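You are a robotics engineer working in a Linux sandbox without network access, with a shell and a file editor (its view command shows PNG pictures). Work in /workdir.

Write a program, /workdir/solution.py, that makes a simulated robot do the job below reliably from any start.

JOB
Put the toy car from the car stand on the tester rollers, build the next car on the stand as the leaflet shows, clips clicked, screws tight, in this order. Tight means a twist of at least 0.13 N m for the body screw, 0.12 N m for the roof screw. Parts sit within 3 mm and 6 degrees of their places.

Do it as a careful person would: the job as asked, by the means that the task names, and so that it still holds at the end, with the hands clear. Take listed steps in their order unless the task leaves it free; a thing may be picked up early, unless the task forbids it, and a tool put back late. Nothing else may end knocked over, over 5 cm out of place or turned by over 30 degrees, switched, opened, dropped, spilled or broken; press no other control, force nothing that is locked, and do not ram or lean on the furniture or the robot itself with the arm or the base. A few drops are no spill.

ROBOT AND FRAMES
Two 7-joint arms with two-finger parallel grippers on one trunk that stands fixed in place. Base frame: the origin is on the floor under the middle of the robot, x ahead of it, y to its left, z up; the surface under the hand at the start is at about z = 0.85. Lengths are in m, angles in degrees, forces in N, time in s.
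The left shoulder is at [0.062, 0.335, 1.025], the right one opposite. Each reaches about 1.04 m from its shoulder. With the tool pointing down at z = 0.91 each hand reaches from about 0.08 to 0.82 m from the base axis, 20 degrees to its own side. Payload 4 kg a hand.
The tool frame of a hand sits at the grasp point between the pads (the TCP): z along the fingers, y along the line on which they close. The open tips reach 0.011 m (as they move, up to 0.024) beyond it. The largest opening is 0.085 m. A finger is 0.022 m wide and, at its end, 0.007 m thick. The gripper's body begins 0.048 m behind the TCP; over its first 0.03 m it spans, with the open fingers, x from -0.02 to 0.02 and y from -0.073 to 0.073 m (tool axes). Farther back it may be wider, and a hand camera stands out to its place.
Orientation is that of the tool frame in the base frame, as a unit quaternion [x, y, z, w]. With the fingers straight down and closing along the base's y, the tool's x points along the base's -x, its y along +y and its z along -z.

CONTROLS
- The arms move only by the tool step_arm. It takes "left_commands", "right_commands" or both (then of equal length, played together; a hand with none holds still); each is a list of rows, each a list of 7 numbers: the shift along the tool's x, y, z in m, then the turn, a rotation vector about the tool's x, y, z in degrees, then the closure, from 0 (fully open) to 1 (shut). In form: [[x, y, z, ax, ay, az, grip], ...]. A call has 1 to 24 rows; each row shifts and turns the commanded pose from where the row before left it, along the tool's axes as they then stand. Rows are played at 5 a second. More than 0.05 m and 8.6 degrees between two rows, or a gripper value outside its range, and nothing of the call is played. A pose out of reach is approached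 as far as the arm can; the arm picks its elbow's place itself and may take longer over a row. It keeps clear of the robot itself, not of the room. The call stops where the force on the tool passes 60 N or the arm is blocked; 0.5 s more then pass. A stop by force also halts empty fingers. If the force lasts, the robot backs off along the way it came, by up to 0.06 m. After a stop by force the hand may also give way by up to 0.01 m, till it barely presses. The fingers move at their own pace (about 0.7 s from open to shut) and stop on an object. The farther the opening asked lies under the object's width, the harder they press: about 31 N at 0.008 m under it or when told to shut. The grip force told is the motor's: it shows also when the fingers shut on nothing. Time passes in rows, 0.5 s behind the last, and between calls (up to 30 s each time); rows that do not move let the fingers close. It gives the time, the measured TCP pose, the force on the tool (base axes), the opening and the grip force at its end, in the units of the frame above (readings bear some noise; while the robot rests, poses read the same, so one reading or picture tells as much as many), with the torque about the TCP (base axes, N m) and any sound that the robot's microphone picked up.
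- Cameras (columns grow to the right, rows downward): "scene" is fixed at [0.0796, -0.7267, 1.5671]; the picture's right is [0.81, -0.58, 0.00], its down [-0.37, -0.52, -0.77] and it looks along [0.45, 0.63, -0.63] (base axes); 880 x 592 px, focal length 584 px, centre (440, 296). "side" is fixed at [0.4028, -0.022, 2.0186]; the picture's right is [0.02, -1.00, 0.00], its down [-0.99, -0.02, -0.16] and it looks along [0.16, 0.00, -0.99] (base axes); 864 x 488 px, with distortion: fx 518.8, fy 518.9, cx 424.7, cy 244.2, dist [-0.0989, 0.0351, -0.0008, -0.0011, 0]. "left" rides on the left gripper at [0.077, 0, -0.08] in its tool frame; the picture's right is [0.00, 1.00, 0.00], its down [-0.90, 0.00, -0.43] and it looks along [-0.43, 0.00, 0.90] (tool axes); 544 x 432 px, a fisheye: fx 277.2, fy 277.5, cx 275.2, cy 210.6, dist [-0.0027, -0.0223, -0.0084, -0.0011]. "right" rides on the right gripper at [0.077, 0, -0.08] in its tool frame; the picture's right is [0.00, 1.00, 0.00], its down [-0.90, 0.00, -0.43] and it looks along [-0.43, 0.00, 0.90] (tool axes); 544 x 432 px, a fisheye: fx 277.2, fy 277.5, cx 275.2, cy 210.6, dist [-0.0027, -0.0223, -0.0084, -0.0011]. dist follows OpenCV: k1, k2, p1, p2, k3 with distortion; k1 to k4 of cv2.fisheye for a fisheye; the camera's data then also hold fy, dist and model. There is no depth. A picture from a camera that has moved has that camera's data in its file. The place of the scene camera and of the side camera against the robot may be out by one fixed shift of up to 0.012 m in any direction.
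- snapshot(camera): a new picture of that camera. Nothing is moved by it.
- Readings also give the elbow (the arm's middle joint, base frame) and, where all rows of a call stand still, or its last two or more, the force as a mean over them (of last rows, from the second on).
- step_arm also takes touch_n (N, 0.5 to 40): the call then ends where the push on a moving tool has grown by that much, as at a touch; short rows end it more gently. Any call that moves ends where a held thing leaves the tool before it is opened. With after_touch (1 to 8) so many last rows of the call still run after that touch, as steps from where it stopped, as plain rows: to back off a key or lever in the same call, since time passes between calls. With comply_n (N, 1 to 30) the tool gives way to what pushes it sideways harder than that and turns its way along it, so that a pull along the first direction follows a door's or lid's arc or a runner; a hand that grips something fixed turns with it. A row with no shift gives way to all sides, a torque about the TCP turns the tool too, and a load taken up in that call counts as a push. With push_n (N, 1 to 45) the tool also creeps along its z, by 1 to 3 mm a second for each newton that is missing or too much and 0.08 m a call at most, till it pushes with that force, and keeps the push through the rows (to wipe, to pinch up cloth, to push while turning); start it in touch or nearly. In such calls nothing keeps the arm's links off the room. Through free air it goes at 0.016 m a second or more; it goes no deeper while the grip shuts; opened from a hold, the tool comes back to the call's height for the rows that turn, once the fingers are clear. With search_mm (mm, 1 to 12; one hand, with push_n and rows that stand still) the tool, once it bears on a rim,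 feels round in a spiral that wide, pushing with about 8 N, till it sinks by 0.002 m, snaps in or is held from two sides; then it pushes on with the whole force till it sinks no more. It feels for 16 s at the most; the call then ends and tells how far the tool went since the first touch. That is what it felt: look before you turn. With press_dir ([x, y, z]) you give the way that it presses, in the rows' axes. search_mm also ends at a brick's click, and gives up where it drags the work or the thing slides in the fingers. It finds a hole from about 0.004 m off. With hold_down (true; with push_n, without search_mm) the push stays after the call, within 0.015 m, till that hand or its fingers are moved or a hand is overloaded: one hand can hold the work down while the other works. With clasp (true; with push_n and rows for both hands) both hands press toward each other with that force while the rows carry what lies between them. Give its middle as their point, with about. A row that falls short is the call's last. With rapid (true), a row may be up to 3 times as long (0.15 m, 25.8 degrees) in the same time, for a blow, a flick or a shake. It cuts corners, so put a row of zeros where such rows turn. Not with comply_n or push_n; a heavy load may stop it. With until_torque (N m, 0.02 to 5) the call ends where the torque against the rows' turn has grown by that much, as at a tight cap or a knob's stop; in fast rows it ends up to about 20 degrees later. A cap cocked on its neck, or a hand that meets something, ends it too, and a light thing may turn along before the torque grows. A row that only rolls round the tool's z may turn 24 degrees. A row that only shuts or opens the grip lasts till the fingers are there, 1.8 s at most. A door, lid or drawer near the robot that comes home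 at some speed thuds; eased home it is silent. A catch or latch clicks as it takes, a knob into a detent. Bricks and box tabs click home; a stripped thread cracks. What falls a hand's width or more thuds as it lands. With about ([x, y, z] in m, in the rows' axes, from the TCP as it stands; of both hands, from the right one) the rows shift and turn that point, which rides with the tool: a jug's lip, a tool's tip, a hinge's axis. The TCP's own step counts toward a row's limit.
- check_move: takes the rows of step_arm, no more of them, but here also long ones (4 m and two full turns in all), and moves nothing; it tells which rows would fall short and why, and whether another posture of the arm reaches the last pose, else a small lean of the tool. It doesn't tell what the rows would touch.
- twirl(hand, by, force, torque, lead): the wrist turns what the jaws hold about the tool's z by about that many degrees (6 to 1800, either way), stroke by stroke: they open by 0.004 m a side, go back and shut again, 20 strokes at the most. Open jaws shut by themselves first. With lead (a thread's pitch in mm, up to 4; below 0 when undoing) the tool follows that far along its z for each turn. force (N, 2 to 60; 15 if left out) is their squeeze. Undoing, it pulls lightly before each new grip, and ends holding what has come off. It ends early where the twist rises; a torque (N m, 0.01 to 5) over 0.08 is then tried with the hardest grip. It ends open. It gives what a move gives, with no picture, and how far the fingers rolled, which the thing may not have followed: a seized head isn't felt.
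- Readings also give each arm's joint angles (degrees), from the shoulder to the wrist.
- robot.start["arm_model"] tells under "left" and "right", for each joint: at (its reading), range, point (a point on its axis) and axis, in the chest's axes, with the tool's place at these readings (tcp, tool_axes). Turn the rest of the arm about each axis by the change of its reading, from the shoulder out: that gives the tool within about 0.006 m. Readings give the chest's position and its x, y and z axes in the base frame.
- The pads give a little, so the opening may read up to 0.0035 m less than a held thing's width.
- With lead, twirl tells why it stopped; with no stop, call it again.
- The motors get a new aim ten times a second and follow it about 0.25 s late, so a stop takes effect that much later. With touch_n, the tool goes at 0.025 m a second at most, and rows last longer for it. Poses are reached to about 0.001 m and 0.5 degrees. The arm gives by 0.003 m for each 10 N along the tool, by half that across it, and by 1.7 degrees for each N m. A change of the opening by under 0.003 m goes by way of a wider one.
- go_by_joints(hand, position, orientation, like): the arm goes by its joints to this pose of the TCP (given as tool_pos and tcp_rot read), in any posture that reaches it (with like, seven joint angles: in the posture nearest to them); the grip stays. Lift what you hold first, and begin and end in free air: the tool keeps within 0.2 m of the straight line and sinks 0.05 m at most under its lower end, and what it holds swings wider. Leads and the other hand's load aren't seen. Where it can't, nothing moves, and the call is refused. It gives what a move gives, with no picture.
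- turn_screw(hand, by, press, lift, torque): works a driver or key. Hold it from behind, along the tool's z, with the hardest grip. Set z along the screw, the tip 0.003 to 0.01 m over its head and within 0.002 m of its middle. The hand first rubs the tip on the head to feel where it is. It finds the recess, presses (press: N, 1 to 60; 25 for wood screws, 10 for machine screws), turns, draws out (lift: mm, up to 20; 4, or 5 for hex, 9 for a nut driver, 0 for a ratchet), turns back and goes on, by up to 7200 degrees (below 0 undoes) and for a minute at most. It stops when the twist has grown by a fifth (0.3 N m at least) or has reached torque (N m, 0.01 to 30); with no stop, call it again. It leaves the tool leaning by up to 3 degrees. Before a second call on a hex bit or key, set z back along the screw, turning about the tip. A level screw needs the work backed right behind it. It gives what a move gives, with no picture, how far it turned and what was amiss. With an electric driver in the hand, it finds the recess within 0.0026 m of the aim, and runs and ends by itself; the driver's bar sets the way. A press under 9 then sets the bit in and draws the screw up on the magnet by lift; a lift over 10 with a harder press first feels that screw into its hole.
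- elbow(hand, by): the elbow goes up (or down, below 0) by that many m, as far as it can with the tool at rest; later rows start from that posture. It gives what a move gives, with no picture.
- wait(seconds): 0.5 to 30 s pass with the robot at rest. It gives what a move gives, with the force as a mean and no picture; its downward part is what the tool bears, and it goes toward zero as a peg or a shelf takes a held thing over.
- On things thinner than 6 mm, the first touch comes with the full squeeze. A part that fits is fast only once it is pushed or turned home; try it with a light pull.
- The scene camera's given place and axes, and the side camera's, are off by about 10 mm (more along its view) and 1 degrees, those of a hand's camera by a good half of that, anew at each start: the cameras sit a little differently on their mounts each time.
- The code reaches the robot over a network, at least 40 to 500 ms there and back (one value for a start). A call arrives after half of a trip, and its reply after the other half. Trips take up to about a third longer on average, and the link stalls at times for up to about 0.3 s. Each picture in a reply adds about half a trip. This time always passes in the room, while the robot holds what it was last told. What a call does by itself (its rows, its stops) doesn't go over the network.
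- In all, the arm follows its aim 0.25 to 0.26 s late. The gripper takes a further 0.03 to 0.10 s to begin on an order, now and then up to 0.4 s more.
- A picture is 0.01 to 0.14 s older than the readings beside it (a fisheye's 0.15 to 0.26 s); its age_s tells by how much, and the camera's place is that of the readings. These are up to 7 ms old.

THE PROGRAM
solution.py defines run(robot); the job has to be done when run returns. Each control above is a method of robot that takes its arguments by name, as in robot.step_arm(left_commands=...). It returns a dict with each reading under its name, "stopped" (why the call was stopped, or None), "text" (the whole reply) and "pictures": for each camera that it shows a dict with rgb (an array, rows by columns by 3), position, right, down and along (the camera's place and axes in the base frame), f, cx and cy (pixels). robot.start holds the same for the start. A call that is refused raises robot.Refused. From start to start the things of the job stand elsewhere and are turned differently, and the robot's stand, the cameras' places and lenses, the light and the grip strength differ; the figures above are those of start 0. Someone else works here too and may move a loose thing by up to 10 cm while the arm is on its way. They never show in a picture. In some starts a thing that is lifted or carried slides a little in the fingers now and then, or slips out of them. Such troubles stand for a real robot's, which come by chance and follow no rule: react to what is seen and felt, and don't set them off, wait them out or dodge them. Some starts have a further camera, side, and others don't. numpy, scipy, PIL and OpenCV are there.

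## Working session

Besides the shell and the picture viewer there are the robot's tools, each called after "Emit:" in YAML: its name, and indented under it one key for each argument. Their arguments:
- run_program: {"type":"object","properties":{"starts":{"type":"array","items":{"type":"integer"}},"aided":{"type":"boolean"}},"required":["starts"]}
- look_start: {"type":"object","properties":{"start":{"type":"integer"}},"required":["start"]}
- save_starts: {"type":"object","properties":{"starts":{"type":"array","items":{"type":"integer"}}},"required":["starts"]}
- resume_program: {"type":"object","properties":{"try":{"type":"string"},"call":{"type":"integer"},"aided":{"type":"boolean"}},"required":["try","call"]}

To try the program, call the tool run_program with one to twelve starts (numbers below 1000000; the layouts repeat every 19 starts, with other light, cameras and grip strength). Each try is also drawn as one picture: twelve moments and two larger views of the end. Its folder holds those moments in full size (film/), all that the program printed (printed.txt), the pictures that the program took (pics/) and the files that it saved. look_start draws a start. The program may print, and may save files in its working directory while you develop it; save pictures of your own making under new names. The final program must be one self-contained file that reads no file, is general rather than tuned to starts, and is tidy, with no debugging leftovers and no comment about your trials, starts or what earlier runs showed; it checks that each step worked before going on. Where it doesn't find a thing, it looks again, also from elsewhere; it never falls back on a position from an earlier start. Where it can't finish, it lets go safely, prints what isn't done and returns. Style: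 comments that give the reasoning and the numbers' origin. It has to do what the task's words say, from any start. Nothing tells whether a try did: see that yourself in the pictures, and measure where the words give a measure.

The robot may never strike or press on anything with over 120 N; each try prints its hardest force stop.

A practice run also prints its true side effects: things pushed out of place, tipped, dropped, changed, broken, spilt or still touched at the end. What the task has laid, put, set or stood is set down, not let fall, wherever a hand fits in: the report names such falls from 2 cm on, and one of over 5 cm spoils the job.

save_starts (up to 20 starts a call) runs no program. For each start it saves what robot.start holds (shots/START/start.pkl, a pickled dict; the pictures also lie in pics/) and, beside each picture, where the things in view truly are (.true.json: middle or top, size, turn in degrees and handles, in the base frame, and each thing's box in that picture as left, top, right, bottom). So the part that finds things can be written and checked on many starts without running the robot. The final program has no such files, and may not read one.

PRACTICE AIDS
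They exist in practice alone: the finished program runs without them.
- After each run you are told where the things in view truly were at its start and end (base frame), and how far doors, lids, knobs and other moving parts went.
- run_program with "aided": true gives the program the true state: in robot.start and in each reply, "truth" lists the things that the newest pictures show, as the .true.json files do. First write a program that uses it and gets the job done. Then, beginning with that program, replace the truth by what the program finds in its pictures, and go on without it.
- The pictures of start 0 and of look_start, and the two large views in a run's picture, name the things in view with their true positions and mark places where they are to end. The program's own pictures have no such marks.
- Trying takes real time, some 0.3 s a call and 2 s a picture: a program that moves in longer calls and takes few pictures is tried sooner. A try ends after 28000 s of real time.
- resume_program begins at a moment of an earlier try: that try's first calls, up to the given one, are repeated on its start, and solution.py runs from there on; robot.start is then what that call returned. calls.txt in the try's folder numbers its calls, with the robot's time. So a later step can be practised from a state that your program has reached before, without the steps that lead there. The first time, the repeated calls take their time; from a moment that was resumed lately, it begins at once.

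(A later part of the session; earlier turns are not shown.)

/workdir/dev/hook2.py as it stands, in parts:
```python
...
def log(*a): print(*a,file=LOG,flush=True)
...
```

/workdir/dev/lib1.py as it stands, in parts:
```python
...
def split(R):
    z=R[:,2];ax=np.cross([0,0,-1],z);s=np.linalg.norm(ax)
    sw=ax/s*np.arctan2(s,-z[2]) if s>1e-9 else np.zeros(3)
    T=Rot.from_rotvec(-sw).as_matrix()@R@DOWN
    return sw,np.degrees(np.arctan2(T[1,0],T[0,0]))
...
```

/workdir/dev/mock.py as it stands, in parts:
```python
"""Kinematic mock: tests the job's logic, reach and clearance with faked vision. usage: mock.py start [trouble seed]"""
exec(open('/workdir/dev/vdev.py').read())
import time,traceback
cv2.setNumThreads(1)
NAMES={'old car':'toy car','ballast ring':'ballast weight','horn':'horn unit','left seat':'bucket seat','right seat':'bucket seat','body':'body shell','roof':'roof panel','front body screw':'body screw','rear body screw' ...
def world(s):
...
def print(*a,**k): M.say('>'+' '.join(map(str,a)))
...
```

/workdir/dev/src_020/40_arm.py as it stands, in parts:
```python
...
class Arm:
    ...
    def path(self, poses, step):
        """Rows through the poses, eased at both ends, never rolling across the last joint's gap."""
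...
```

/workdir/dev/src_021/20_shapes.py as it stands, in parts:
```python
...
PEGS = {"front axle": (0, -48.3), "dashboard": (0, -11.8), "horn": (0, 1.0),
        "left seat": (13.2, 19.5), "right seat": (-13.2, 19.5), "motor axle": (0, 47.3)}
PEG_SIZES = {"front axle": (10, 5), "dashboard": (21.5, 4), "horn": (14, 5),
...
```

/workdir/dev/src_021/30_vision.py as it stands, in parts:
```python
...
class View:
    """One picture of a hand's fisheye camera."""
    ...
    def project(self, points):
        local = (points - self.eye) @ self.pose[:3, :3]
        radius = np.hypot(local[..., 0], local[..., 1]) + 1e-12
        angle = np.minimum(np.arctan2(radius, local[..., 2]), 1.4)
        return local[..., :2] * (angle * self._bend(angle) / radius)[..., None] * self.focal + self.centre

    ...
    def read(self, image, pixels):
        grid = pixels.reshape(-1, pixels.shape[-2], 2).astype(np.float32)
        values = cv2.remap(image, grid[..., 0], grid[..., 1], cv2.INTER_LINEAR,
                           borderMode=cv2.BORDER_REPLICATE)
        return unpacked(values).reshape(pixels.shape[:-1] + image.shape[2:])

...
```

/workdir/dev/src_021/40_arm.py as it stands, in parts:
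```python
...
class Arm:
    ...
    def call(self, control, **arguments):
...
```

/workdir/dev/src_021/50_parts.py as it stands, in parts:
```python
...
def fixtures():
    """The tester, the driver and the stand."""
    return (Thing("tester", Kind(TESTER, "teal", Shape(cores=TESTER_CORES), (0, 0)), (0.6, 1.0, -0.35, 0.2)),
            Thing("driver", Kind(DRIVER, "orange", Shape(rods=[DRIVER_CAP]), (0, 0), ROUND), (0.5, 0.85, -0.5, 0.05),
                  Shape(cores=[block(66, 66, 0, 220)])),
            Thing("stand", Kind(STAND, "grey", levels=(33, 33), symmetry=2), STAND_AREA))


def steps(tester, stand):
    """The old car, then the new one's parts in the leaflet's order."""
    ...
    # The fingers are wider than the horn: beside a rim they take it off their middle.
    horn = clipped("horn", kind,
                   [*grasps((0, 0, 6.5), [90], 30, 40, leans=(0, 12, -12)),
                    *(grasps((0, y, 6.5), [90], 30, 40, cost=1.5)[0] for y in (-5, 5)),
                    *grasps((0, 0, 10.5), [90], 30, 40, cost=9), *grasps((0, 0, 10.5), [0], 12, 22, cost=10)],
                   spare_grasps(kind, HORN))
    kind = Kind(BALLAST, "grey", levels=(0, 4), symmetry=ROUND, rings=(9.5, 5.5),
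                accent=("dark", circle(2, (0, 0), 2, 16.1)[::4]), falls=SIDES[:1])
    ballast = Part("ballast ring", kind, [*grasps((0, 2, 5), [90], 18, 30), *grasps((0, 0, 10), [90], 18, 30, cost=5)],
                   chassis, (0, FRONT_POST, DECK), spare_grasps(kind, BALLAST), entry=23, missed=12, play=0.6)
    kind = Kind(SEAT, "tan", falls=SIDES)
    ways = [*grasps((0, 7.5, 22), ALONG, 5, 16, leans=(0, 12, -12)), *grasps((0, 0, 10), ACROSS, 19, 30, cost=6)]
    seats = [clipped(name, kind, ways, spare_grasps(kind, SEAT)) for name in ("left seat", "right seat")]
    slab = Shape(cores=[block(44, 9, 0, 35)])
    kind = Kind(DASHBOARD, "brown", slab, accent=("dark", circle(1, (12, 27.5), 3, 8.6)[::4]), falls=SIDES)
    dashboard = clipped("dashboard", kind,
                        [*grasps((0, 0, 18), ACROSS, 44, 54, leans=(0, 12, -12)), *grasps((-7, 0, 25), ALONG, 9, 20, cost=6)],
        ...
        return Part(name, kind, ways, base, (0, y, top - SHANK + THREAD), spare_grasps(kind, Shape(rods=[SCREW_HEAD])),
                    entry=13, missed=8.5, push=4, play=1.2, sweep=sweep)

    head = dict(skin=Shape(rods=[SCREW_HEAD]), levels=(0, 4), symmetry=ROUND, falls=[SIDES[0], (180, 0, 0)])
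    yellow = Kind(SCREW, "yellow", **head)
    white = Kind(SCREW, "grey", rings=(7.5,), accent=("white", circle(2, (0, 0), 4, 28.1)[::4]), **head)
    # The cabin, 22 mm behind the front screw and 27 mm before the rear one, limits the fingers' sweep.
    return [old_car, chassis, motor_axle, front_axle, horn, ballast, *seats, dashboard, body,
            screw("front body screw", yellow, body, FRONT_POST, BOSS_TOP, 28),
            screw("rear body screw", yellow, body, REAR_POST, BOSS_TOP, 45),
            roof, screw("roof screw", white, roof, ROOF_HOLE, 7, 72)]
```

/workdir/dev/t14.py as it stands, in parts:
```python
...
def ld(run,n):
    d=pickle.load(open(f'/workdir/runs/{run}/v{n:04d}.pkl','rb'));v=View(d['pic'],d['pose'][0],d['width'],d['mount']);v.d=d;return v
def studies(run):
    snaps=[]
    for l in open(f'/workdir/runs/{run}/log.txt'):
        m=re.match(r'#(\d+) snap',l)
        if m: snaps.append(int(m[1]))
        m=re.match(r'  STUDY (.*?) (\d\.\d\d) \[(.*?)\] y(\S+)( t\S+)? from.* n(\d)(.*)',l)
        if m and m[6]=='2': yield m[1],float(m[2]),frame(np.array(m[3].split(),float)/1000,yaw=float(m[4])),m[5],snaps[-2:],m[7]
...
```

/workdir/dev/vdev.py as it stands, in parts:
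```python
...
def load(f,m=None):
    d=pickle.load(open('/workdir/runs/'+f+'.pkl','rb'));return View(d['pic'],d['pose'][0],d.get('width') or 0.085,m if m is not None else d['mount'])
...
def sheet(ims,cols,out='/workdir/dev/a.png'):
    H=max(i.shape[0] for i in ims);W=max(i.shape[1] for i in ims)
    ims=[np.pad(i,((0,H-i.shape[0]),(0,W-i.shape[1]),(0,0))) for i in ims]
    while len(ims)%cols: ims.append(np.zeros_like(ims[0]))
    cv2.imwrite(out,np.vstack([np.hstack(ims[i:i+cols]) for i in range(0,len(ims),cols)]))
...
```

```bash
cd /workdir; cat > dev/seg.sh <<'E'
# usage: seg.sh run_start 'part name' [all]
f=/workdir/runs/$1/log.txt
awk -v p="== $2 at" 'index($0,p)==1{on=1;print;next} /^==/{on=0} on' $f | if [ -n "$3" ]; then grep -v " snap$" | sed -E 's/ J \[[^]]*\]//; s/ +/ /g'; else grep -v "^#" | sed -E 's/ +/ /g'; fi | cut -c1-${W:-210}
E
for s in 62 63 65 59; do sh dev/seg.sh 021_start$s 'old car' | grep -v "FIND [^o]" | head -32; done
```

```text
== old car at #0 0s real 0
 MOUNT [0.7 1.6 8.3] 370
 MOUNT [-6.4 1.9 2. ] 878
 FIND old car (36, 44) 0.59 [587.3 241.4 890.2] y-35.0
 STUDY old car 0.52 [587.1 241.7 890.2] y-34.9 from [-0.3 0.2 0. ] y0.0 n2 <true-est [-0.2 0.1 -2.2] y-0 t0>
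 PLAN right g0 c0.4 final
 UNWIND right [52.6, -6.9, 88.5, 87.3, 6.7, 93.0, 96.5]
 FIT confirm old car q0.58 moved [-0.3 0.2 0. ] r[ 0. 0. -0.5] <true-est [ 0.1 -0.1 -2.2] y0 t0>
 COL confirm 0.40
 FIT confirm old car q0.69 moved [-0.1 0. -0. ] r[ 0. -0. -0.1] <true-est [-0.1 0.1 -2.2] y0 t0>
 ROUTE old car lift 29 low [58, 58, 53, 46, 45, 57, 66, 74, 74, 75, 75]
 DROP old car share 0.64 low 74 at [721.8 20.3 941.3] y-73.9 t4.2
 TROUBLE it slipped out of the fingers
 STUDY old car 0.02 [751.8 31.5 860.5] y-77.2 t10.5 from [-26.3 22.8 10.5] y0.2 t10.5 n2 <true-est [-63.1 -59.1 -10.5] y155 t116>
 FIND old car (36, 44) 0.16 [699.8 110.6 891.6] y-88.1
 FIND old car (4, 28) 
 FIND old car (28, 52) 0.15 [764.6 118. 879.8] y-89.5 t18.0
 FIND old car (52, 92) 0.15 [748. 101.6 882.3] y-66.9 t2.4
 FIND old car (36, 44) 0.20 [691.1 89.7 895.9] y79.8 | 0.20 [733.7 96. 890. ] y159.5 | 0.18 [763.7 192.1 882.4] y4.4
 FIND old car (36, 44) 0.20 [691.1 89.7 895.9] y79.8 | 0.20 [733.7 96. 890. ] y159.5 | 0.18 [763.7 192.1 882.4] y4.4
 FIND old car (4, 28) 0.20 [709.3 63.8 879.2] y-101.5 t7.2 | 0.19 [739.3 102.4 887.8] y141.1 t2.7 | 0.19 [763.9 229.8 872.3] y179.5 t11.9
 FIND old car (28, 52) 0.19 [720.8 104.3 891.9] y130.1 t1.3 | 0.18 [763.6 197.4 873.7] y-8.1 t2.7
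 FIND old car (52, 92) 0.18 [706.5 103.3 903. ] y-99.7 t1.9 | 0.18 [698.2 82.6 896.3] y-56.1 t0.9
 UNWIND right [81.1, -14.0, 64.2, 112.7, 39.7, 33.9, -37.9]
 UNWIND left [62.0, -18.4, 81.4, 86.8, 18.1, 95.8, 81.1]
 STUDY old car 0.18 [696.4 83.4 888.9] y78.7 t3.9 from [-5.3 -6.3 -7. ] y-1.1 t3.9 n2 <true-est [-10.4 13.7 -27.7] y-1 t116>
 TROUBLE it was not found
 STUDY old car 0.14 [696.9 73.3 890.4] y79.3 from [-15.1 -8.6 -5.5] y-0.5 n2 <true-est [ -0.3 16.1 -29.4] y-1 t116>
 FIND old car (36, 44) 0.16 [709.8 67.8 890.8] y-91.0
 FIND old car (4, 28) 0.19 [665.6 73.3 856.7] y-107.3 t3.3 | 0.15 [790.3 165.2 860.6] y-177.7 t6.0
 FIND old car (28, 52) 0.20 [703.4 84.5 882.3] y93.0 t9.3
 FIND old car (52, 92) 0.17 [698.3 76.6 896.5] y101.3 t6.4 | 0.14 [771.1 122.1 902.2] y133.9 t2.1
== old car at #0 0s real 0
 MOUNT [-5.4 -4. 1.7] 286
 MOUNT [ 2.3 0.6 -8.5] 715
 FIND old car (36, 44) 0.58 [687.3 291.8 890.2] y-35.0
 UNWIND right [78.5, -13.4, 62.2, 112.9, 38.8, 33.5, -37.2]
 UNWIND left [68.0, -28.7, 72.3, 87.2, 27.7, 101.1, 67.7]
 STUDY old car 0.49 [687.1 291.8 890. ] y-35.0 from [-0.2 -0.2 -0.1] y0.0 n2 <true-est [-0.2 0.1 -2. ] y-0 t0>
 PLAN right g1 c1.6 final
 FIT confirm old car q0.64 moved [ 0.1 -0.3 0.1] r[ 0. -0. 0.1] <true-est [-0.3 0.4 -2.2] y-0 t0>
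 COL confirm 0.38
 FIT confirm old car q0.66 moved [ 0. -0.1 0.1] r[ 0. 0. -0.1] <true-est [-0.2 0.2 -2.1] y0 t0>
 ROUTE old car lift 30 low [58, 54, 52, 45, 39, 55, 65, 74, 75, 75, 75]
 DROP old car share 0.77 low 74 at [861.7 15.8 938.6] y-84.4 t2.1
 TROUBLE it slipped out of the fingers
 STUDY old car 0.00 [875.4 -3.1 850. ] y-88.0 from [0. 0. 0.] y0.0 n0 <true-est [-19.9 -50.7 60. ] y15 t6>
 FIND old car (36, 44) 0.29 [786.1 -2.5 901.8] y-72.5
 FIND old car (36, 44) 0.29 [786.1 -2.5 901.8] y-72.5
 FIND old car (4, 28) 
 FIND old car (28, 52) 0.63 [824.2 18.2 912.5] y-72.6 t6.1 | 0.26 [787.9 -0.9 902.6] y91.6 t7.8
 FIND old car (52, 92) 0.19 [779.5 34.9 918.3] y-167.3 t4.9
 STUDY old car 0.00 [824.2 16.4 912.4] y-72.6 from [ 1.8 -0.5 0.1] y-0.0 t6.1 n0 <true-est [ 1.2 -0.6 -2.4] y-0 t6>
 STUDY old car 0.00 [786.1 -2.5 901.8] y-72.5 from [0. 0. 0.] y0.0 n0 <true-est [-5.3 41.5 8.2] y-1 t6>
 TROUBLE it was not found
 STUDY old car 0.00 [786.1 -2.5 901.8] y-72.5 from [0. 0. 0.] y0.0 n0 <true-est [-5.3 41.5 8.2] y-1 t6>
 UNWIND right [78.8, -13.2, 62.9, 112.8, 37.8, 33.4, -36.3]
 TROUBLE no more surveys
 STUDY old car 0.00 [786.1 -2.5 901.8] y-72.5 from [0. 0. 0.] y0.0 n0 <true-est [-5.3 41.5 8.2] y-1 t6>
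 TROUBLE no more surveys
 STUDY old car 0.00 [786.1 -2.5 901.8] y-72.5 from [0. 0. 0.] y0.0 n0 <true-est [-5.3 41.5 8.2] y-1 t6>
 TROUBLE no more surveys
== old car at #0 0s real 0
 MOUNT [-0.2 1. -6.2] 228
 MOUNT [5.7 2.5 3.7] 447
 FIND old car (36, 44) 0.58 [687.1 291.5 889.8] y-35.0
 STUDY old car 0.47 [687. 291.6 890.5] y-35.2 from [-0.1 -0. 0.7] y-0.2 n2 <true-est [-0.3 0.4 -2.5] y0 t0>
 PLAN right g1 c1.6 final
 UNWIND right [74.0, -36.7, 65.1, 87.3, 34.4, 106.8, 57.3]
 FIT confirm old car q0.63 moved [-0.3 0.1 0.2] r[ 0. 0. -0.] <true-est [-0. 0.3 -2.7] y0 t0>
 COL confirm 0.43
 FIT confirm old car q0.66 moved [-0.1 0. -0. ] r[ 0. 0. -0.] <true-est [-0.1 0.3 -2.5] y0 t0>
 ROUTE old car lift 29 low [58, 54, 52, 45, 42, 54, 65, 74, 74, 74, 74]
 DROP old car share 0.20 low 52 at [726.9 221. 918.6] y-47.0 t3.9
 TROUBLE it slipped out of the fingers
 STUDY old car 0.24 [728.4 207.7 841.3] y-52.8 t7.2 from [-11.4 -3. -8.7] y-2.4 t7.2 n2 <true-est [-2.5 58.4 14.3] y-7 t0>
 FIND old car (36, 44) 0.37 [769.3 237.2 878. ] y-59.7
 FIND old car (4, 28) 0.50 [771.7 240.1 861.8] y-59.9 t3.8 | 0.31 [715.6 222.6 862. ] y-59.5 t10.1
 FIND old car (28, 52) 0.40 [771.7 236.4 874.2] y-60.1 t2.8
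 FIND old car (52, 92) 0.26 [742.6 216.6 905.1] y120.3 t23.2 | 0.23 [814. 262. 910.6] y121.5 t9.0 | 0.20 [861.7 244. 901.4] y-113.8 t8.6
 STUDY old car 0.50 [774.9 239.9 860.7] y-60.1 from [ 1.9 2.7 -0.9] y-0.2 t3.9 n2 <true-est [-0. 0.2 -2.7] y0 t0>
 PLAN right g1 c1.6 final
 FIT confirm old car q0.60 moved [-0. 0.4 0.1] r[ 0. 0. -0.1] <true-est [-0. -0.2 -2.8] y0 t0>
 COL confirm 0.42
 FIT confirm old car q0.67 moved [ 0. 0.1 -0.1] r[ 0. 0. -0.] <true-est [-0. 0.1 -2.6] y0 t0>
 ROUTE old car lift 55 low [55, 44, 39, 59, 71, 74, 74, 74, 74]
 TROUBLE the move was stopped: stopped in row 8 (right hand): the arm was blocked; the commanded pose is now the measured one
 ROUTE old car lift 49 low [52, 55]
 TROUBLE the move was stopped: stopped in row 7 (right hand): the arm was blocked; the commanded pose is now the measured one
 STUDY old car 0.48 [774.8 239.5 860.9] y-60.6 from [ -0.5 10.6 -11.2] y-0.1 t4.5 n2 <true-est [-0.3 0.4 -2.9] y-0 t1>
 PLAN right g1 c1.6 final
 FIT confirm old car q0.62 moved [0.1 0. 0. ] r[ 0. 0. -0.3] <true-est [-0.4 0.4 -3. ] y-0 t1>
 COL confirm 0.42
 FIT confirm old car q0.65 moved [ 0. -0. 0.] r[-0. -0. -0.1] <true-est [-0.3 0.4 -2.9] y-0 t1>
== old car at #0 0s real 0
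 MOUNT [ 2.7 -10.2 -1.4] 366
 MOUNT [ 2.9 -1.3 1.2] 559
 FIND old car (36, 44) 0.56 [586.9 241.5 890.2] y-35.0
 STUDY old car 0.56 [586.8 241.9 890.2] y-35.1 from [-0.3 0.3 -0. ] y-0.1 n2 <true-est [ 0.1 0.2 -2.2] y0 t0>
 PLAN right g0 c0.4 final
 UNWIND right [74.6, -37.6, 64.6, 87.5, 35.3, 107.2, 56.5]
 FIT confirm old car q0.66 moved [ 0.4 -0.2 0.1] r[ 0. -0. -0.] <true-est [-0.3 0.3 -2.3] y0 t0>
 COL confirm 0.42
 FIT confirm old car q0.74 moved [ 0.2 -0.1 0. ] r[-0. 0. -0.1] <true-est [-0. 0.3 -2.2] y0 t0>
 ROUTE old car lift 30 low [58, 54, 53, 46, 45, 57, 66, 74, 74, 74, 75]
 DROP old car share 0.38 low 45 at [659.9 116.9 913.6] y-56.9 t5.0
 TROUBLE it slipped out of the fingers
 STUDY old car 0.30 [655.9 105.9 842.1] y-60.8 t10.4 from [-13.7 -11. -7.9] y-0.6 t10.4 n2 <true-est [ -3.2 -15.3 19.4] y-0 t0>
 FIND old car (36, 44) 0.24 [640.5 94.6 877. ] y-60.9 | 0.21 [601.7 84.5 864.7] y-149.1 | 0.16 [727.9 112.6 883.4] y84.7
 FIND old car (4, 28) 0.48 [632.4 95.7 860.6] y-60.3 t2.0
 FIND old car (28, 52) 0.48 [632.3 95.6 860.6] y-60.3 t2.2
 FIND old car (52, 92) 0.23 [770.4 106.5 904.8] y86.0 t9.9 | 0.17 [796.6 202.2 946.6] y84.9 t3.5 | 0.17 [605.6 117.1 930.7] y37.8 t6.4
 STUDY old car 0.49 [633.7 97. 860.5] y-60.6 from [-0.5 1.8 -0. ] y-0.3 t2.0 n2 <true-est [ 0.2 0.2 -2.5] y-0 t0>
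 PLAN right g0 c0.4 final
 FIT confirm old car q0.70 moved [0.3 0.5 0.3] r[ 0. 0. -0.2] <true-est [-0.1 -0.3 -2.8] y-0 t0>
 COL confirm 0.41
 FIT confirm old car q0.67 moved [ 0.1 0.1 -0.1] r[ 0. 0. -0.1] <true-est [ 0.1 0.2 -2.4] y-0 t0>
 ROUTE old car lift 71 low [70, 68, 73, 74, 74, 74, 75, 73]
 TROUBLE it slipped out of the fingers
 STUDY old car 0.49 [637.2 101.1 860.4] y-61.0 from [-1.2 4.7 0. ] y-0.4 t0.3 n2 <true-est [-0. -0.2 -2.4] y-0 t0>
 PLAN right g0 c0.4 final
 FIT confirm old car q0.66 moved [ 0.2 -0. 0.1] r[ 0. 0. -0.] <true-est [-0.2 -0.2 -2.5] y0 t0>
 COL confirm 0.42
 FIT confirm old car q0.67 moved [ 0.1 -0. 0. ] r[ 0. 0. -0.] <true-est [-0.1 -0.2 -2.4] y-0 t0>
 ROUTE old car lift 71 low [70, 68, 73, 74, 74, 74, 75, 73]
 HOLD <true-est [-0.1 0.3 -3.3] y-0 t0>
```

```bash
cd /workdir; for r in runs/019_start* runs/020_start* runs/021_start*; do python3 - $r <<'E'
import sys,re
L=open(sys.argv[1]+'/log.txt').read().split('\n') if __import__('os').path.exists(sys.argv[1]+'/log.txt') else []
part='';n=0;out=[]
for i,l in enumerate(L):
    if l.startswith('=='): part=l[3:].split(' at')[0]
    if 'PLAN' in l: n+=1
    if 'TROUBLE it slipped' in l and not any('DROP' in x for x in L[i-3:i]):
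        prev=[x for x in L[:i] if x.startswith('#') and 'snap' not in x[:12]]
        g=lambda x:np.array(re.search(r'\[([^\]]*)\]',x.split('} ')[-1]).group(1).split(),float)
        import numpy as np
        k=max(j for j,x in enumerate(L[:i]) if 'FIT confirm' in x)
        P=[x for x in L[k:i] if x.startswith('#') and 'snap' not in x[:12]]
        T=[x for x in P if 'touch_n' in x][0]
        d=g(P[-1])-g(T);t=float(P[-1].split()[1][:-1])-float(T.split()[1][:-1])
        out.append(f'{part} dz{d[2]:.0f} dxy{np.hypot(*d[:2]):.0f} t{t:.0f}')
print(sys.argv[1][5:],n,'picks',' | '.join(out))
E
done
```

```text
019_start38 0 picks 
019_start39 0 picks 
019_start40 0 picks 
019_start41 0 picks 
019_start42 19 picks motor axle dz41 dxy0 t5 | motor axle dz40 dxy1 t5
019_start43 0 picks 
019_start44 13 picks 
019_start45 0 picks 
019_start46 0 picks 
019_start47 13 picks 
019_start48 0 picks 
019_start49 0 picks 
020_start50 9 picks old car dz42 dxy0 t5 | right seat dz113 dxy108 t5
020_start51 25 picks 
020_start52 16 picks 
020_start53 15 picks 
020_start54 16 picks 
020_start55 14 picks 
020_start56 17 picks body dz41 dxy0 t4
020_start57 7 picks motor axle dz41 dxy1 t4 | motor axle dz83 dxy194 t6
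021_start58 18 picks 
021_start59 23 picks old car dz58 dxy1 t4
021_start60 18 picks 
021_start61 20 picks chassis dz56 dxy321 t22
021_start62 24 picks motor axle dz39 dxy1 t4
021_start63 26 picks 
021_start64 16 picks 
021_start65 23 picks 
```

```bash
cd /workdir; W=260 sh dev/seg.sh 021_start65 'old car' all | grep -v "FIND" | sed -n '/PLAN right g1/,$p' | sed -n 28,50p; grep -E "^#.*blocked" runs/021_start65/log.txt | head -2 | cut -c1-400
```

```text
#75 211s l [718.7 196.9 964.1] y-170.3 [ 2.6 -15.2] F [-1.3, -0.3, -1.3] Tz 0.01 w 60.4 0.1 
 STUDY old car 0.24 [728.4 207.7 841.3] y-52.8 t7.2 from [-11.4 -3. -8.7] y-2.4 t7.2 n2 <true-est [-2.5 58.4 14.3] y-7 t0>
#77 216s l [ 721.5 230.4 1044.9] y120.2 [-22. -12.7] F [0.2, 0.4, 0.0] Tz 0.01 w 60.4 0.0 
#79 220s l [ 704.3 200.2 1045.2] y179.9 [ -0.3 -25.4] F [-0.1, 0.3, -0.3] Tz -0.02 w 60.4 0.0 
#81 226s l [ 705.8 258.4 1036.3] y-59.9 [-4. -2.2] F [-0.1, 0.4, 1.0] Tz 0.02 w 60.4 0.0 
#83 235s l [753.3 240.3 975.8] y180.0 [ -0.2 -15.4] F [0.3, -0.1, -0.3] Tz 0.0 w 60.4 0.1 
#85 241s l [751.7 226.5 974.3] y30.3 [ 7. -12.3] F [-0.3, -0.4, 0.3] Tz 0.01 w 60.4 0.1 
 STUDY old car 0.50 [774.9 239.9 860.7] y-60.1 from [ 1.9 2.7 -0.9] y-0.2 t3.9 n2 <true-est [-0. 0.2 -2.7] y0 t0>
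 PLAN right g1 c1.6 final
#87 246s l [ 299.7 549.2 1150.4] y119.7 [-0.1 -0.1] F [0.1, -0.1, 0.6] Tz 0.03 w 60.4 0.1 
#88 252s r [789.4 249.2 947.7] y-150.2 [ 26. -45.2] F [0.3, 0.5, -1.1] Tz -0.02 w 75.2 0.1 
#89 253s r [789.5 248.5 947.7] y-150.2 [ 26. -45.2] F [0.4, -1.4, -0.1] Tz 0.0 w 75.2 0.0 
 FIT confirm old car q0.60 moved [-0. 0.4 0.1] r[ 0. 0. -0.1] <true-est [-0. -0.2 -2.8] y0 t0>
 COL confirm 0.42
 FIT confirm old car q0.67 moved [ 0. 0.1 -0.1] r[ 0. 0. -0.] <true-est [-0. 0.1 -2.6] y0 t0>
#91 256s r [789.3 248.2 936.7] y-150.2 [ 26. -45.2] F [1.3, 0.0, -0.5] Tz -0.03 w 75.2 0.1 
#92 259s r [789.1 247.6 935.7] y-150.2 [ 26. -45.2] F [0.5, 0.0, 0.4] Tz -0.02 w 75.2 0.1 
#93 261s r {'touch_n': 5} [789.1 247.5 921.2] y-150.2 [ 26. -45.2] F [0.1, 0.0, 0.8] Tz 0.0 w 75.2 0.1 
#94 263s r [788.7 247.8 921.6] y-150.2 [ 26.1 -45.4] F [0.2, -0.3, -0.7] Tz 0.0 w 56.1 34.6 heard: pop
 ROUTE old car lift 55 low [55, 44, 39, 59, 71, 74, 74, 74, 74]
#95 266s r [786.1 246.7 927.6] y-150.0 [ 24.4 -43.5] F [-1.8, 0.1, -3.2] Tz 0.01 w 56.1 34.2 <true-est [ 0.3 3.1 -6.1] y0 t4> heard: snap stops so far: 1 stopped in row 8 (right hand): the arm was blocked; the commanded pose is now the measured one
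 TROUBLE the move was stopped: stopped in row 8 (right hand): the arm was blocked; the commanded pose is now the measured one
 ROUTE old car lift 49 low [52, 55]
#95 266s r   [786.1 246.7 927.6] y-150.0 [ 24.4 -43.5] F [-1.8, 0.1, -3.2] Tz 0.01 w 56.1 34.2 J [ 45  67  15  35  -2  30 -14]  <true-est [ 0.3  3.1 -6.1] y0 t4> heard: snap stops so far: 1 stopped in row 8 (right hand): the arm was blocked; the commanded pose is now the measured one
#96 269s r   [782.2 245.  934.8] y-149.9 [ 22.8 -41.6] F [-2.6, 0.1, -3.3] Tz 0.04 w 56.1 33.9 J [ 45  67  14  31  -2  36 -13]  <true-est [ 0.3  7.  -8.7] y0 t9> stops so far: 2 stopped in row 7 (right hand): the arm was blocked; the commanded pose is now the measured one
```

View /workdir/runs/021_start65/film.png

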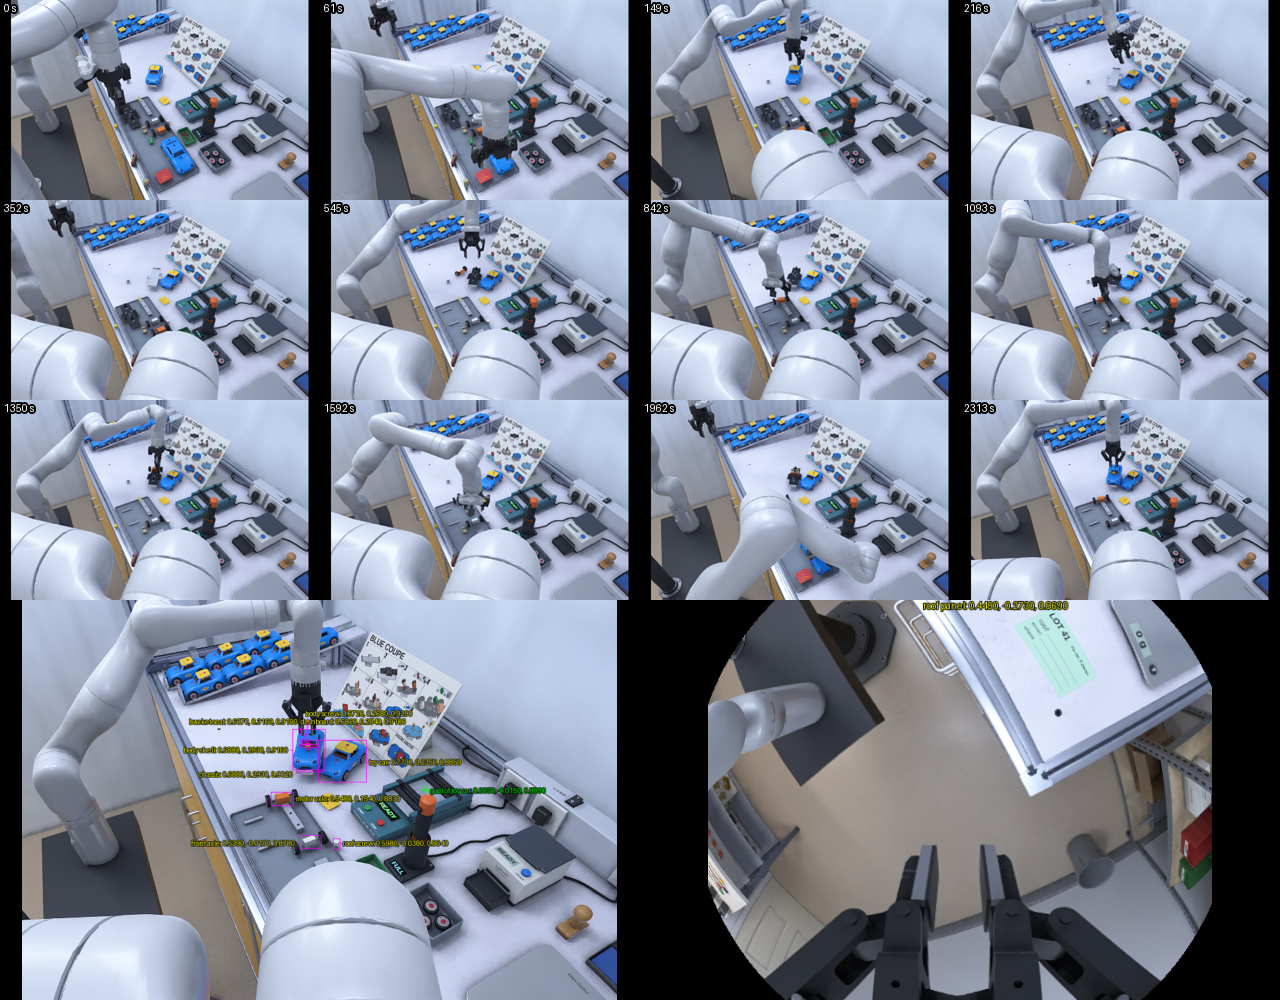

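```bash
cd /workdir; grep -c "pop" runs/02*_start*/log.txt | grep -v ":0"; grep -h "pop" runs/02*_start*/log.txt | sed -E 's/ J \[[^]]*\]//; s/ +/ /g' | cut -c1-200 | head -12; ls runs/021_start65/v00[7-9]*.pkl runs/021_start65/v010*.pkl; cat > dev/show.py <<'E'
"""show.py run_start call... : raw views side by side"""
exec(open('/workdir/dev/vdev.py').read())
r=sys.argv[1];ims=[]
for c in sys.argv[2:]:
    d=pickle.load(open(f'/workdir/runs/{r}/v{int(c):04d}.pkl','rb'));im=np.ascontiguousarray(np.array(d['pic']['rgb'],np.uint8)[:,:,2::-1]);cv2.putText(im,c,(5,20),0,.7,(0,255,255),2);ims.append(im)
sheet(ims,min(3,len(ims)))
E
python3 dev/show.py 021_start65 76 78 80 84 86 90
```

```text
runs/021_start65/log.txt:1
#94 263s r [788.7 247.8 921.6] y-150.2 [ 26.1 -45.4] F [0.2, -0.3, -0.7] Tz 0.0 w 56.1 34.6 heard: pop
runs/021_start65/v0073.pkl
runs/021_start65/v0076.pkl
runs/021_start65/v0078.pkl
runs/021_start65/v0080.pkl
runs/021_start65/v0082.pkl
runs/021_start65/v0084.pkl
runs/021_start65/v0086.pkl
runs/021_start65/v0090.pkl
runs/021_start65/v0103.pkl
runs/021_start65/v0105.pkl
runs/021_start65/v0109.pkl
```

View /workdir/dev/a.png

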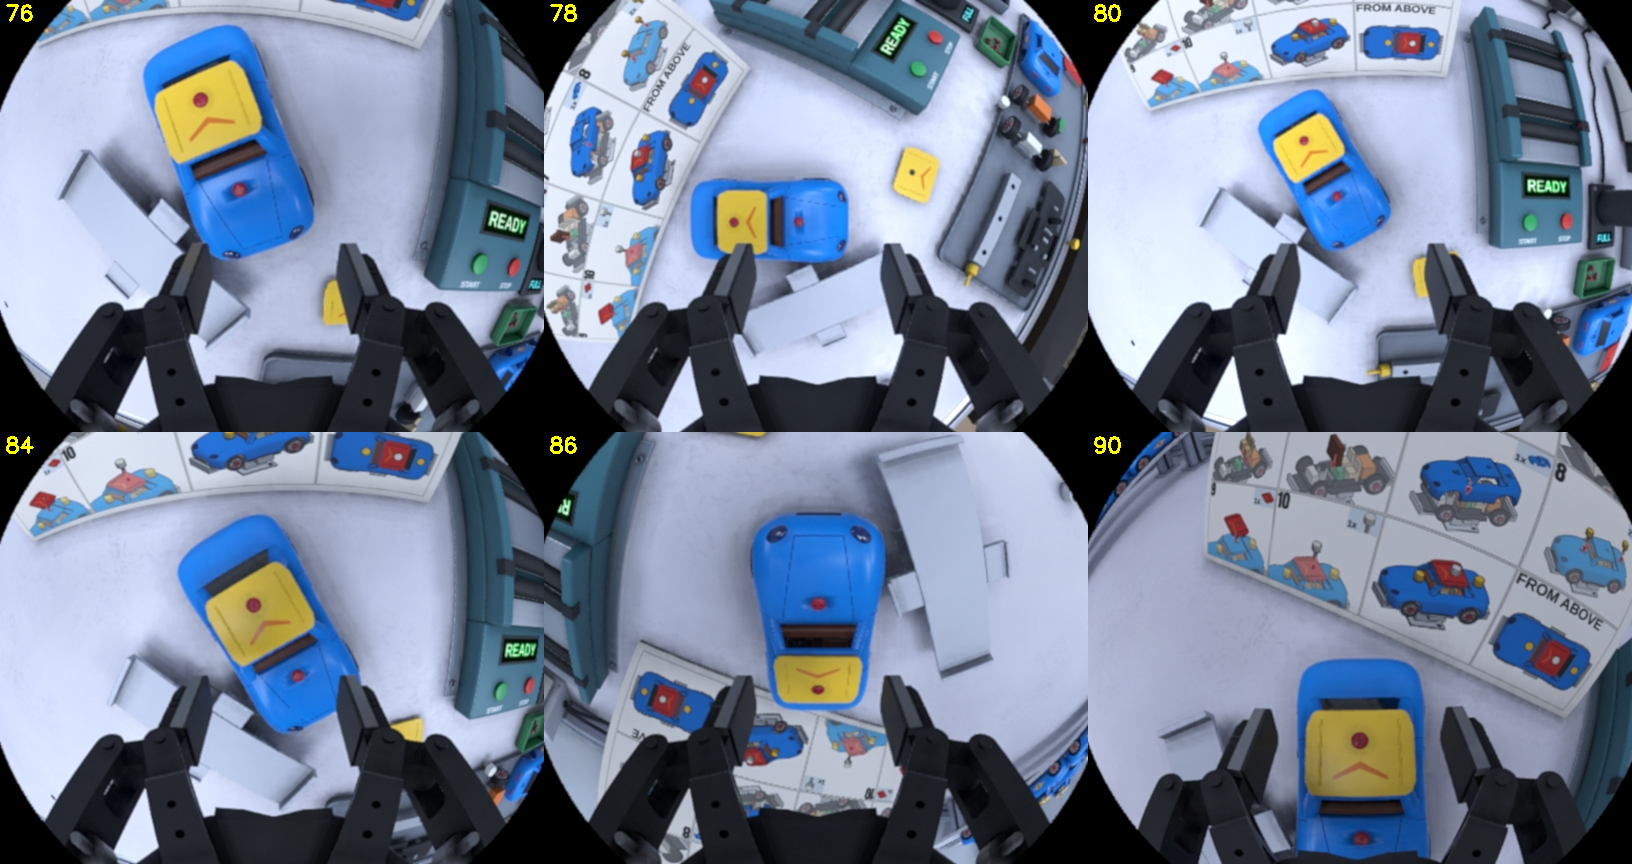

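```bash
cd /workdir; for s in 59 63 65; do sh dev/seg.sh 021_start$s 'motor axle' | grep -v "FIND [^m]" | grep -v -E "COL|UNWIND|TRACK" | head -36; done
```

```text
== motor axle at #169 427s real 658
 STUDY motor axle 0.52 [ 438.7 -125.1 869.1] y-1.3 from [-0. 0. -0.1] y-1.3 n2 <true-est [ 0.3 -3.9 5.9] y1 t0>
 PLAN left g1 c9.1 final
 FIT confirm motor axle q0.67 moved [-0. -0. -0.1] r[-0. 0. 0.7] <true-est [ 0.3 -3.9 5.9] y1 t0>
 FIT confirm motor axle q0.58 moved [-0. -0. -0.1] r[-0. -0. 0.5] <true-est [ 0.3 -3.9 5.9] y1 t0>
 ROUTE motor axle lift 25 low [31, 49, 51, 45, 34, 27, 28, 48, 59, 79, 65, 66]
 DROP motor axle share 0.10 low 50 at [451.2 -94.3 913.1] y-3.3 t0.4
 TROUBLE it slipped out of the fingers
 FIND motor axle (0, 4) 0.29 [456.9 -91.9 871.2] y-0.0
 STUDY motor axle 0.35 [453.4 -98.2 870. ] y-0.8 t9.8 from [ -5.6 -26.8 20. ] y4.3 t9.8 n2 <true-est [ 1.5 -1.7 -4.8] y3 t109>
 PLAN left g4 c13.6 final
 FIT confirm motor axle q0.38 moved [0.4 2. 0.4] r[ 0.1 -0.3 1.8] <true-est [ 1. -3.7 -5.1] y1 t109>
 FIT confirm motor axle q0.37 moved [0.1 0.2 0.1] r[-0. 0. -0.1] <true-est [ 1.4 -1.8 -4.8] y3 t109>
 TROUBLE the fingers did not close on it
 FIND motor axle (0, 8) 0.41 [ 466.7 -110.4 870. ] y160.2 t109.9
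 STUDY motor axle 0.41 [ 466.7 -110.4 870. ] y160.2 t109.9 from [ 13.3 -11.8 -2.8] y169.7 t102.7 n2 <true-est [ 0. -2.4 6. ] y-178 t148>
 TROUBLE no hand can get at it
 FIND motor axle (0, 8) 0.40 [ 466.1 -111.3 867.6] y161.1 t98.1
 STUDY motor axle 0.40 [ 466.2 -111.2 867.6] y161.0 t98.5 from [ 0.2 -2.6 -0.1] y-0.0 t11.5 n2 <true-est [-0.3 -2. 6.7] y-179 t148>
 TROUBLE no hand can get at it
 FIND motor axle (0, 8) 0.38 [ 466. -111.3 867.7] y161.8 t97.4
 STUDY motor axle 0.38 [ 466. -111.3 867.7] y161.8 t97.4 from [ 0.2 0.1 -0.1] y0.3 t1.2 n2 <true-est [-0.5 -2.3 6.9] y-180 t148>
 TROUBLE no hand can get at it
 FIND motor axle (0, 8) 0.38 [ 465.9 -111.5 867.8] y161.6 t96.8
 STUDY motor axle 0.38 [ 465.9 -111.5 867.8] y161.6 t96.8 from [-0. 0.1 -0.3] y0.2 t0.7 n2 <true-est [-0.4 -2.5 7.2] y-180 t148>
 PLAN right g16 c32.1 RELAY [396.3 291.2 863.7] y0.0 t98.0
 FIT confirm motor axle q0.49 moved [-0.5 0.2 -0.2] r[-0. 1.1 -1.7] <true-est [ 0.1 -2.7 7.4] y-179 t148>
 FIT confirm motor axle q0.45 moved [-0.1 0.1 -0. ] r[ 0.2 0. -0.3] <true-est [-0.3 -2.6 7.2] y-179 t148>
 ROUTE motor axle lift 58 low [61, 53, 43, 31, 24, 24, 27, 24, 24, 25, 24, 20]
== motor axle at #165 430s real 667
 STUDY motor axle 0.51 [538.8 -75.1 868.8] y-1.2 from [-0. -0.2 -0.6] y-1.3 n2 <true-est [ 0.2 -3.9 6.2] y1 t0>
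 PLAN left g1 c9.1 final
 FIT confirm motor axle q0.62 moved [ 0.3 -0.2 -0. ] r[-0. -0. 0.4] <true-est [-0.1 -3.6 6.2] y1 t0>
 FIT confirm motor axle q0.56 moved [ 0. -0.1 -0.1] r[-0. -0. 0.3] <true-est [ 0.2 -3.7 6.3] y1 t0>
 ROUTE motor axle lift 24 low [28, 48, 51, 36, 34, 41, 28, 48, 59, 79, 66, 66]
 DROP motor axle share 0.12 low 48 at [550.1 -47.2 910.7] y-3.4 t0.3
 TROUBLE it slipped out of the fingers
 FIND motor axle (0, 4) 0.29 [552.3 -50.5 862.4] y-2.5
 STUDY motor axle 0.36 [557.5 -43.3 866.8] y-5.4 t7.6 from [ -0.4 -17.5 16.8] y-0.2 t7.6 n2 <true-est [-1.9 -6.9 -1.5] y1 t109>
 PLAN left g7 c13.8 final
 FIT confirm motor axle q0.35 moved [-0.4 0.4 0.1] r[ 0. -0. 0.2] <true-est [-1.5 -7.3 -1.6] y1 t109>
 FIT confirm motor axle q0.40 moved [-0. 0. 0.] r[ 0. 0. -0.] <true-est [-1.9 -6.9 -1.5] y1 t109>
 TROUBLE a finger came down on something
 FIND motor axle (0, 8) 0.51 [555.8 -35.8 872.5] y1.4 t109.0
 STUDY motor axle 0.51 [555.8 -35.8 872.5] y1.4 t109.0 from [-1.7 7.3 6. ] y-3.9 t109.0 n2 <true-est [ 0.1 -4. 6.8] y-6 t109>
 TROUBLE no hand can get at it
 FIND motor axle (0, 8) 0.53 [555.5 -35.9 872.6] y1.7 t109.1
 STUDY motor axle 0.53 [555.5 -35.9 872.6] y1.7 t109.1 from [-0.2 0.2 0.1] y-0.4 t0.5 n2 <true-est [ 0.2 -4.1 6.7] y-7 t109>
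 TROUBLE no hand can get at it
 FIND motor axle (0, 8) 0.52 [555.5 -35.7 872.6] y2.0 t109.2
 STUDY motor axle 0.52 [555.5 -35.6 872.6] y2.0 t109.2 from [-0. -0.1 -0.3] y0.0 n2 <true-est [ 0.2 -4. 7. ] y-7 t109>
 TROUBLE no hand can get at it
 FIND motor axle (0, 8) 0.51 [555.4 -35.7 872.5] y1.6 t108.9
 STUDY motor axle 0.51 [555.4 -35.7 872.5] y1.6 t108.9 from [-0.1 -0.1 0.1] y-0.3 t0.3 n2 <true-est [ 0.3 -4. 6.9] y-7 t109>
 TROUBLE no hand can get at it
== motor axle at #180 489s real 697
 STUDY motor axle 0.54 [538.8 -75.1 869.2] y-1.3 from [0.1 0.5 0. ] y-1.9 n2 <true-est [ 0.2 -3.9 5.8] y1 t0>
 PLAN left g1 c8.8 final
 FIT confirm motor axle q0.58 moved [-0.5 -0.3 -0.2] r[-0. -0. 1.2] <true-est [ 0.6 -3.6 6. ] y0 t0>
 FIT confirm motor axle q0.56 moved [-0.1 -0.2 0. ] r[-0. -0. 0.3] <true-est [ 0.2 -3.7 5.8] y1 t0>
 ROUTE motor axle lift 26 low [31, 51, 54, 38, 29, 34, 41, 56, 76, 96, 93, 77, 66]
 DROP motor axle share 0.73 low 92 at [664.3 279.2 955.6] y-30.2
 TROUBLE it slipped out of the fingers
 STUDY motor axle 0.00 [680.3 295.9 850. ] y-32.2 from [0. 0. 0.] y0.0 n0 <true-est [-82.7 76.3 11. ] y-123 t142>
 FIND motor axle (0, 8) 0.48 [649.8 416.2 860.5] y23.9 t61.6
 FIND motor axle (4, 28) 0.48 [649.8 416.3 860.4] y23.9 t61.5
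 FIND motor axle (28, 52) 0.48 [650. 416.3 859.7] y24.1 t60.9
 FIND motor axle (52, 92) 
 FIND motor axle (0, 8) 0.34 [648.4 418. 863.4] y23.9 t104.0
 STUDY motor axle 0.37 [649.9 417.3 859.9] y24.2 t60.9 from [ 0.5 -0.1 -1.1] y1.4 t1.9 n2 <true-est [-0.6 -4.3 7. ] y-179 t142>
 PLAN left g10 c16.0 RELAY [540.2 149.5 870.1] y-0.2
 FIT confirm motor axle q0.53 moved [ 0.1 -0.6 1.1] r[-5.1 0.9 -0.8] <true-est [-0.7 -4.2 5.6] y-179 t142>
 FIT confirm motor axle q0.43 moved [-0. -0.1 0.1] r[-0.3 0.1 -0.4] <true-est [-0.6 -4.2 6.9] y-179 t142>
 ROUTE motor axle lift 29 low [23, 24, 25, 24, 23, 23, 34, 33]
 FIND motor axle (np.float64(5.366459753779145), np.float64(17.366459753779147)) 0.41 [536.9 148.1 875.2] y-5.3
 STUDY motor axle 0.41 [536.9 148.1 875.1] y-5.2 from [-2.3 -1. 0.7] y-5.0 n2 <true-est [ 0.1 -4.1 3.9] y-179 t90>
 PLAN left g1 c6.7 final
 FIT confirm motor axle q0.55 moved [0.9 1.3 0.2] r[0. 0. 0.1] <true-est [-0.7 -5.4 3.7] y-179 t90>
 FIT confirm motor axle q0.42 moved [ 0.1 0.4 -0.3] r[ 0. 0. -0.3] <true-est [ 0. -4.6 4.1] y-179 t90>
 ROUTE motor axle lift 22 low [33, 46, 53, 59, 79, 74, 65, 66]
 HOLD <true-est [ 0. -3.8 4.1] y-179 t90>
 SLIP [ 0. 0. -1.5] y0.0
 PRESS motor axle False [ 0.2 -0.3 9.2] 
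 PRESS motor axle False [-0.1 0.4 9.3] 
 HOLD <true-est [ 0.8 -4.6 5.7] y-179 t90>
 PRESS motor axle False [-0.4 -0.4 9.4] 
 PRESS motor axle False [ 1.2 -0.1 9.1] 
 PRESS motor axle False [-1. 0.7 9.3] 
 PRESS motor axle False [0.8 1. 9.3] 
 HOLD <true-est [ 0.7 -3.6 5.4] y-180 t90>
 PRESS motor axle False [-0.4 -1.3 9.3] 
```

```bash
cd /workdir; cat > dev/st.py <<'E'
"""helpers: studies of a part in a run. studies(run,name) -> list of (views, line)"""
exec(open('/workdir/dev/vdev.py').read())
import re
cv2.setNumThreads(1)
NAMES={'old car':'toy car','ballast ring':'ballast weight','horn':'horn unit','left seat':'bucket seat','right seat':'bucket seat','body':'body shell','roof':'roof panel','front body screw':'body screw','rear body screw':'body screw'}
def ld(run,n):
    d=pickle.load(open(f'/workdir/runs/{run}/v{n:04d}.pkl','rb'));v=View(d['pic'],d['pose'][0],d['width'],d['mount']);v.d=d;v.n=n;return v
def studies(run,name):
    out=[];snaps=[]
    for l in open(f'/workdir/runs/{run}/log.txt'):
        m=re.match(r'#(\d+) snap',l)
        if m: snaps.append(int(m.group(1)))
        if l.startswith(f'  STUDY {name} '):
            n=int(re.search(r' n(\d)',l).group(1))
            if n: out.append((snaps[-n:],l.strip()))
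    return out
def truth(v,name,near=None):
    t=v.d['truth'];t=t['things'] if isinstance(t,dict) else t
    xs=[x for x in t if x['name']==NAMES.get(name,name)]
    return xs and (min(xs,key=lambda x:np.linalg.norm(np.array(x['centre'])-near)) if near is not None else xs[0])
def crop(v,p,r=.05,size=300,gam=.7):
    c=v.project(np.array([p]))[0];h=int(277*r/np.linalg.norm(v.eye-p))
    im=cv2.getRectSubPix(np.ascontiguousarray(v.rgb[:,:,::-1]),(2*h,2*h),tuple(map(float,c)));im=(255*(im/255.)**gam).astype(np.uint8)
    im=cv2.resize(im,(size,size),interpolation=cv2.INTER_CUBIC);cv2.putText(im,str(v.n),(3,14),0,.5,(0,0,255),1);return im
def setup(v):
    t,d,s=fixtures();P=steps(t,s);T={x.name:x for x in [t,d,s,*P]}
    for k,(p,f) in v.d['state'].items(): T[k].pose,T[k].fixed=p,f
    return T
def others(T,name): return [(x.shape,x.pose) for k,x in T.items() if k not in(name,'stand') and x.pose is not None]
E
cat > dev/t21.py <<'E'
exec(open('/workdir/dev/st.py').read())
ims=[]
for run in ['021_start59','021_start60','021_start62','021_start63','021_start65']:
    S=studies(run,'motor axle')
    for ns,l in S[(0 if run[-2:]=='59' else 1):3]:
        print(run,ns,l[:150])
        for n in ns:
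            v=ld(run,n);x=truth(v,'motor axle')
            if x: ims.append(crop(v,np.array(x['centre']),.045,270))
print(x)
sheet(ims,6)
E
python3 dev/t21.py
```

```text
021_start59 [171, 174] STUDY motor axle 0.52 [ 438.7 -125.1  869.1] y-1.3 from [-0.   0.  -0.1] y-1.3 n2 <true-est [ 0.3 -3.9  5.9] y1 t0>
021_start59 [194, 197] STUDY motor axle 0.35 [453.4 -98.2 870. ] y-0.8 t9.8 from [ -5.6 -26.8  20. ] y4.3 t9.8 n2 <true-est [ 1.5 -1.7 -4.8] y3 t109>
021_start59 [213, 216] STUDY motor axle 0.41 [ 466.7 -110.4  870. ] y160.2 t109.9 from [ 13.3 -11.8  -2.8] y169.7 t102.7 n2 <true-est [ 0.  -2.4  6. ] y-178 t148>
021_start60 [147, 150] STUDY motor axle 0.48 [537.4  23.4 864.2] y0.3 t11.1 from [  1.8 -21.   14.2] y12.0 t11.1 n2 <true-est [-0.1 -3.6  5.9] y1 t11>
021_start62 [213, 216] STUDY motor axle 0.55 [477.3 -29.8 864.3] y4.0 t8.5 from [ 0.8  4.  14.3] y12.6 t8.5 n2 <true-est [ 0.1 -3.9  5.8] y-0 t9>
021_start62 [232, 235] STUDY motor axle 0.54 [483.8 -24.  864.2] y5.2 t10.7 from [ 7.1  4.6 -0.5] y1.0 t2.1 n2 <true-est [ 0.3 -4.3  6. ] y1 t11>
021_start63 [190, 193] STUDY motor axle 0.36 [557.5 -43.3 866.8] y-5.4 t7.6 from [ -0.4 -17.5  16.8] y-0.2 t7.6 n2 <true-est [-1.9 -6.9 -1.5] y1 t109>
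021_start63 [208, 211] STUDY motor axle 0.51 [555.8 -35.8 872.5] y1.4 t109.0 from [-1.7  7.3  6. ] y-3.9 t109.0 n2 <true-est [ 0.1 -4.   6.8] y-6 t109>
021_start65 [210, 213] STUDY motor axle 0.37 [649.9 417.3 859.9] y24.2 t60.9 from [ 0.5 -0.1 -1.1] y1.4 t1.9 n2 <true-est [-0.6 -4.3  7. ] y-179 t142>
021_start65 [233, 236] STUDY motor axle 0.41 [536.9 148.1 875.1] y-5.2 from [-2.3 -1.   0.7] y-5.0 n2 <true-est [ 0.1 -4.1  3.9] y-179 t90>
{'name': 'motor axle', 'centre': [0.537, 0.148, 0.883], 'size': [0.061, 0.022, 0.02], 'yaw': 176.0, 'tilt': 90, 'foot_top_z': [0.872, 0.894]}
```

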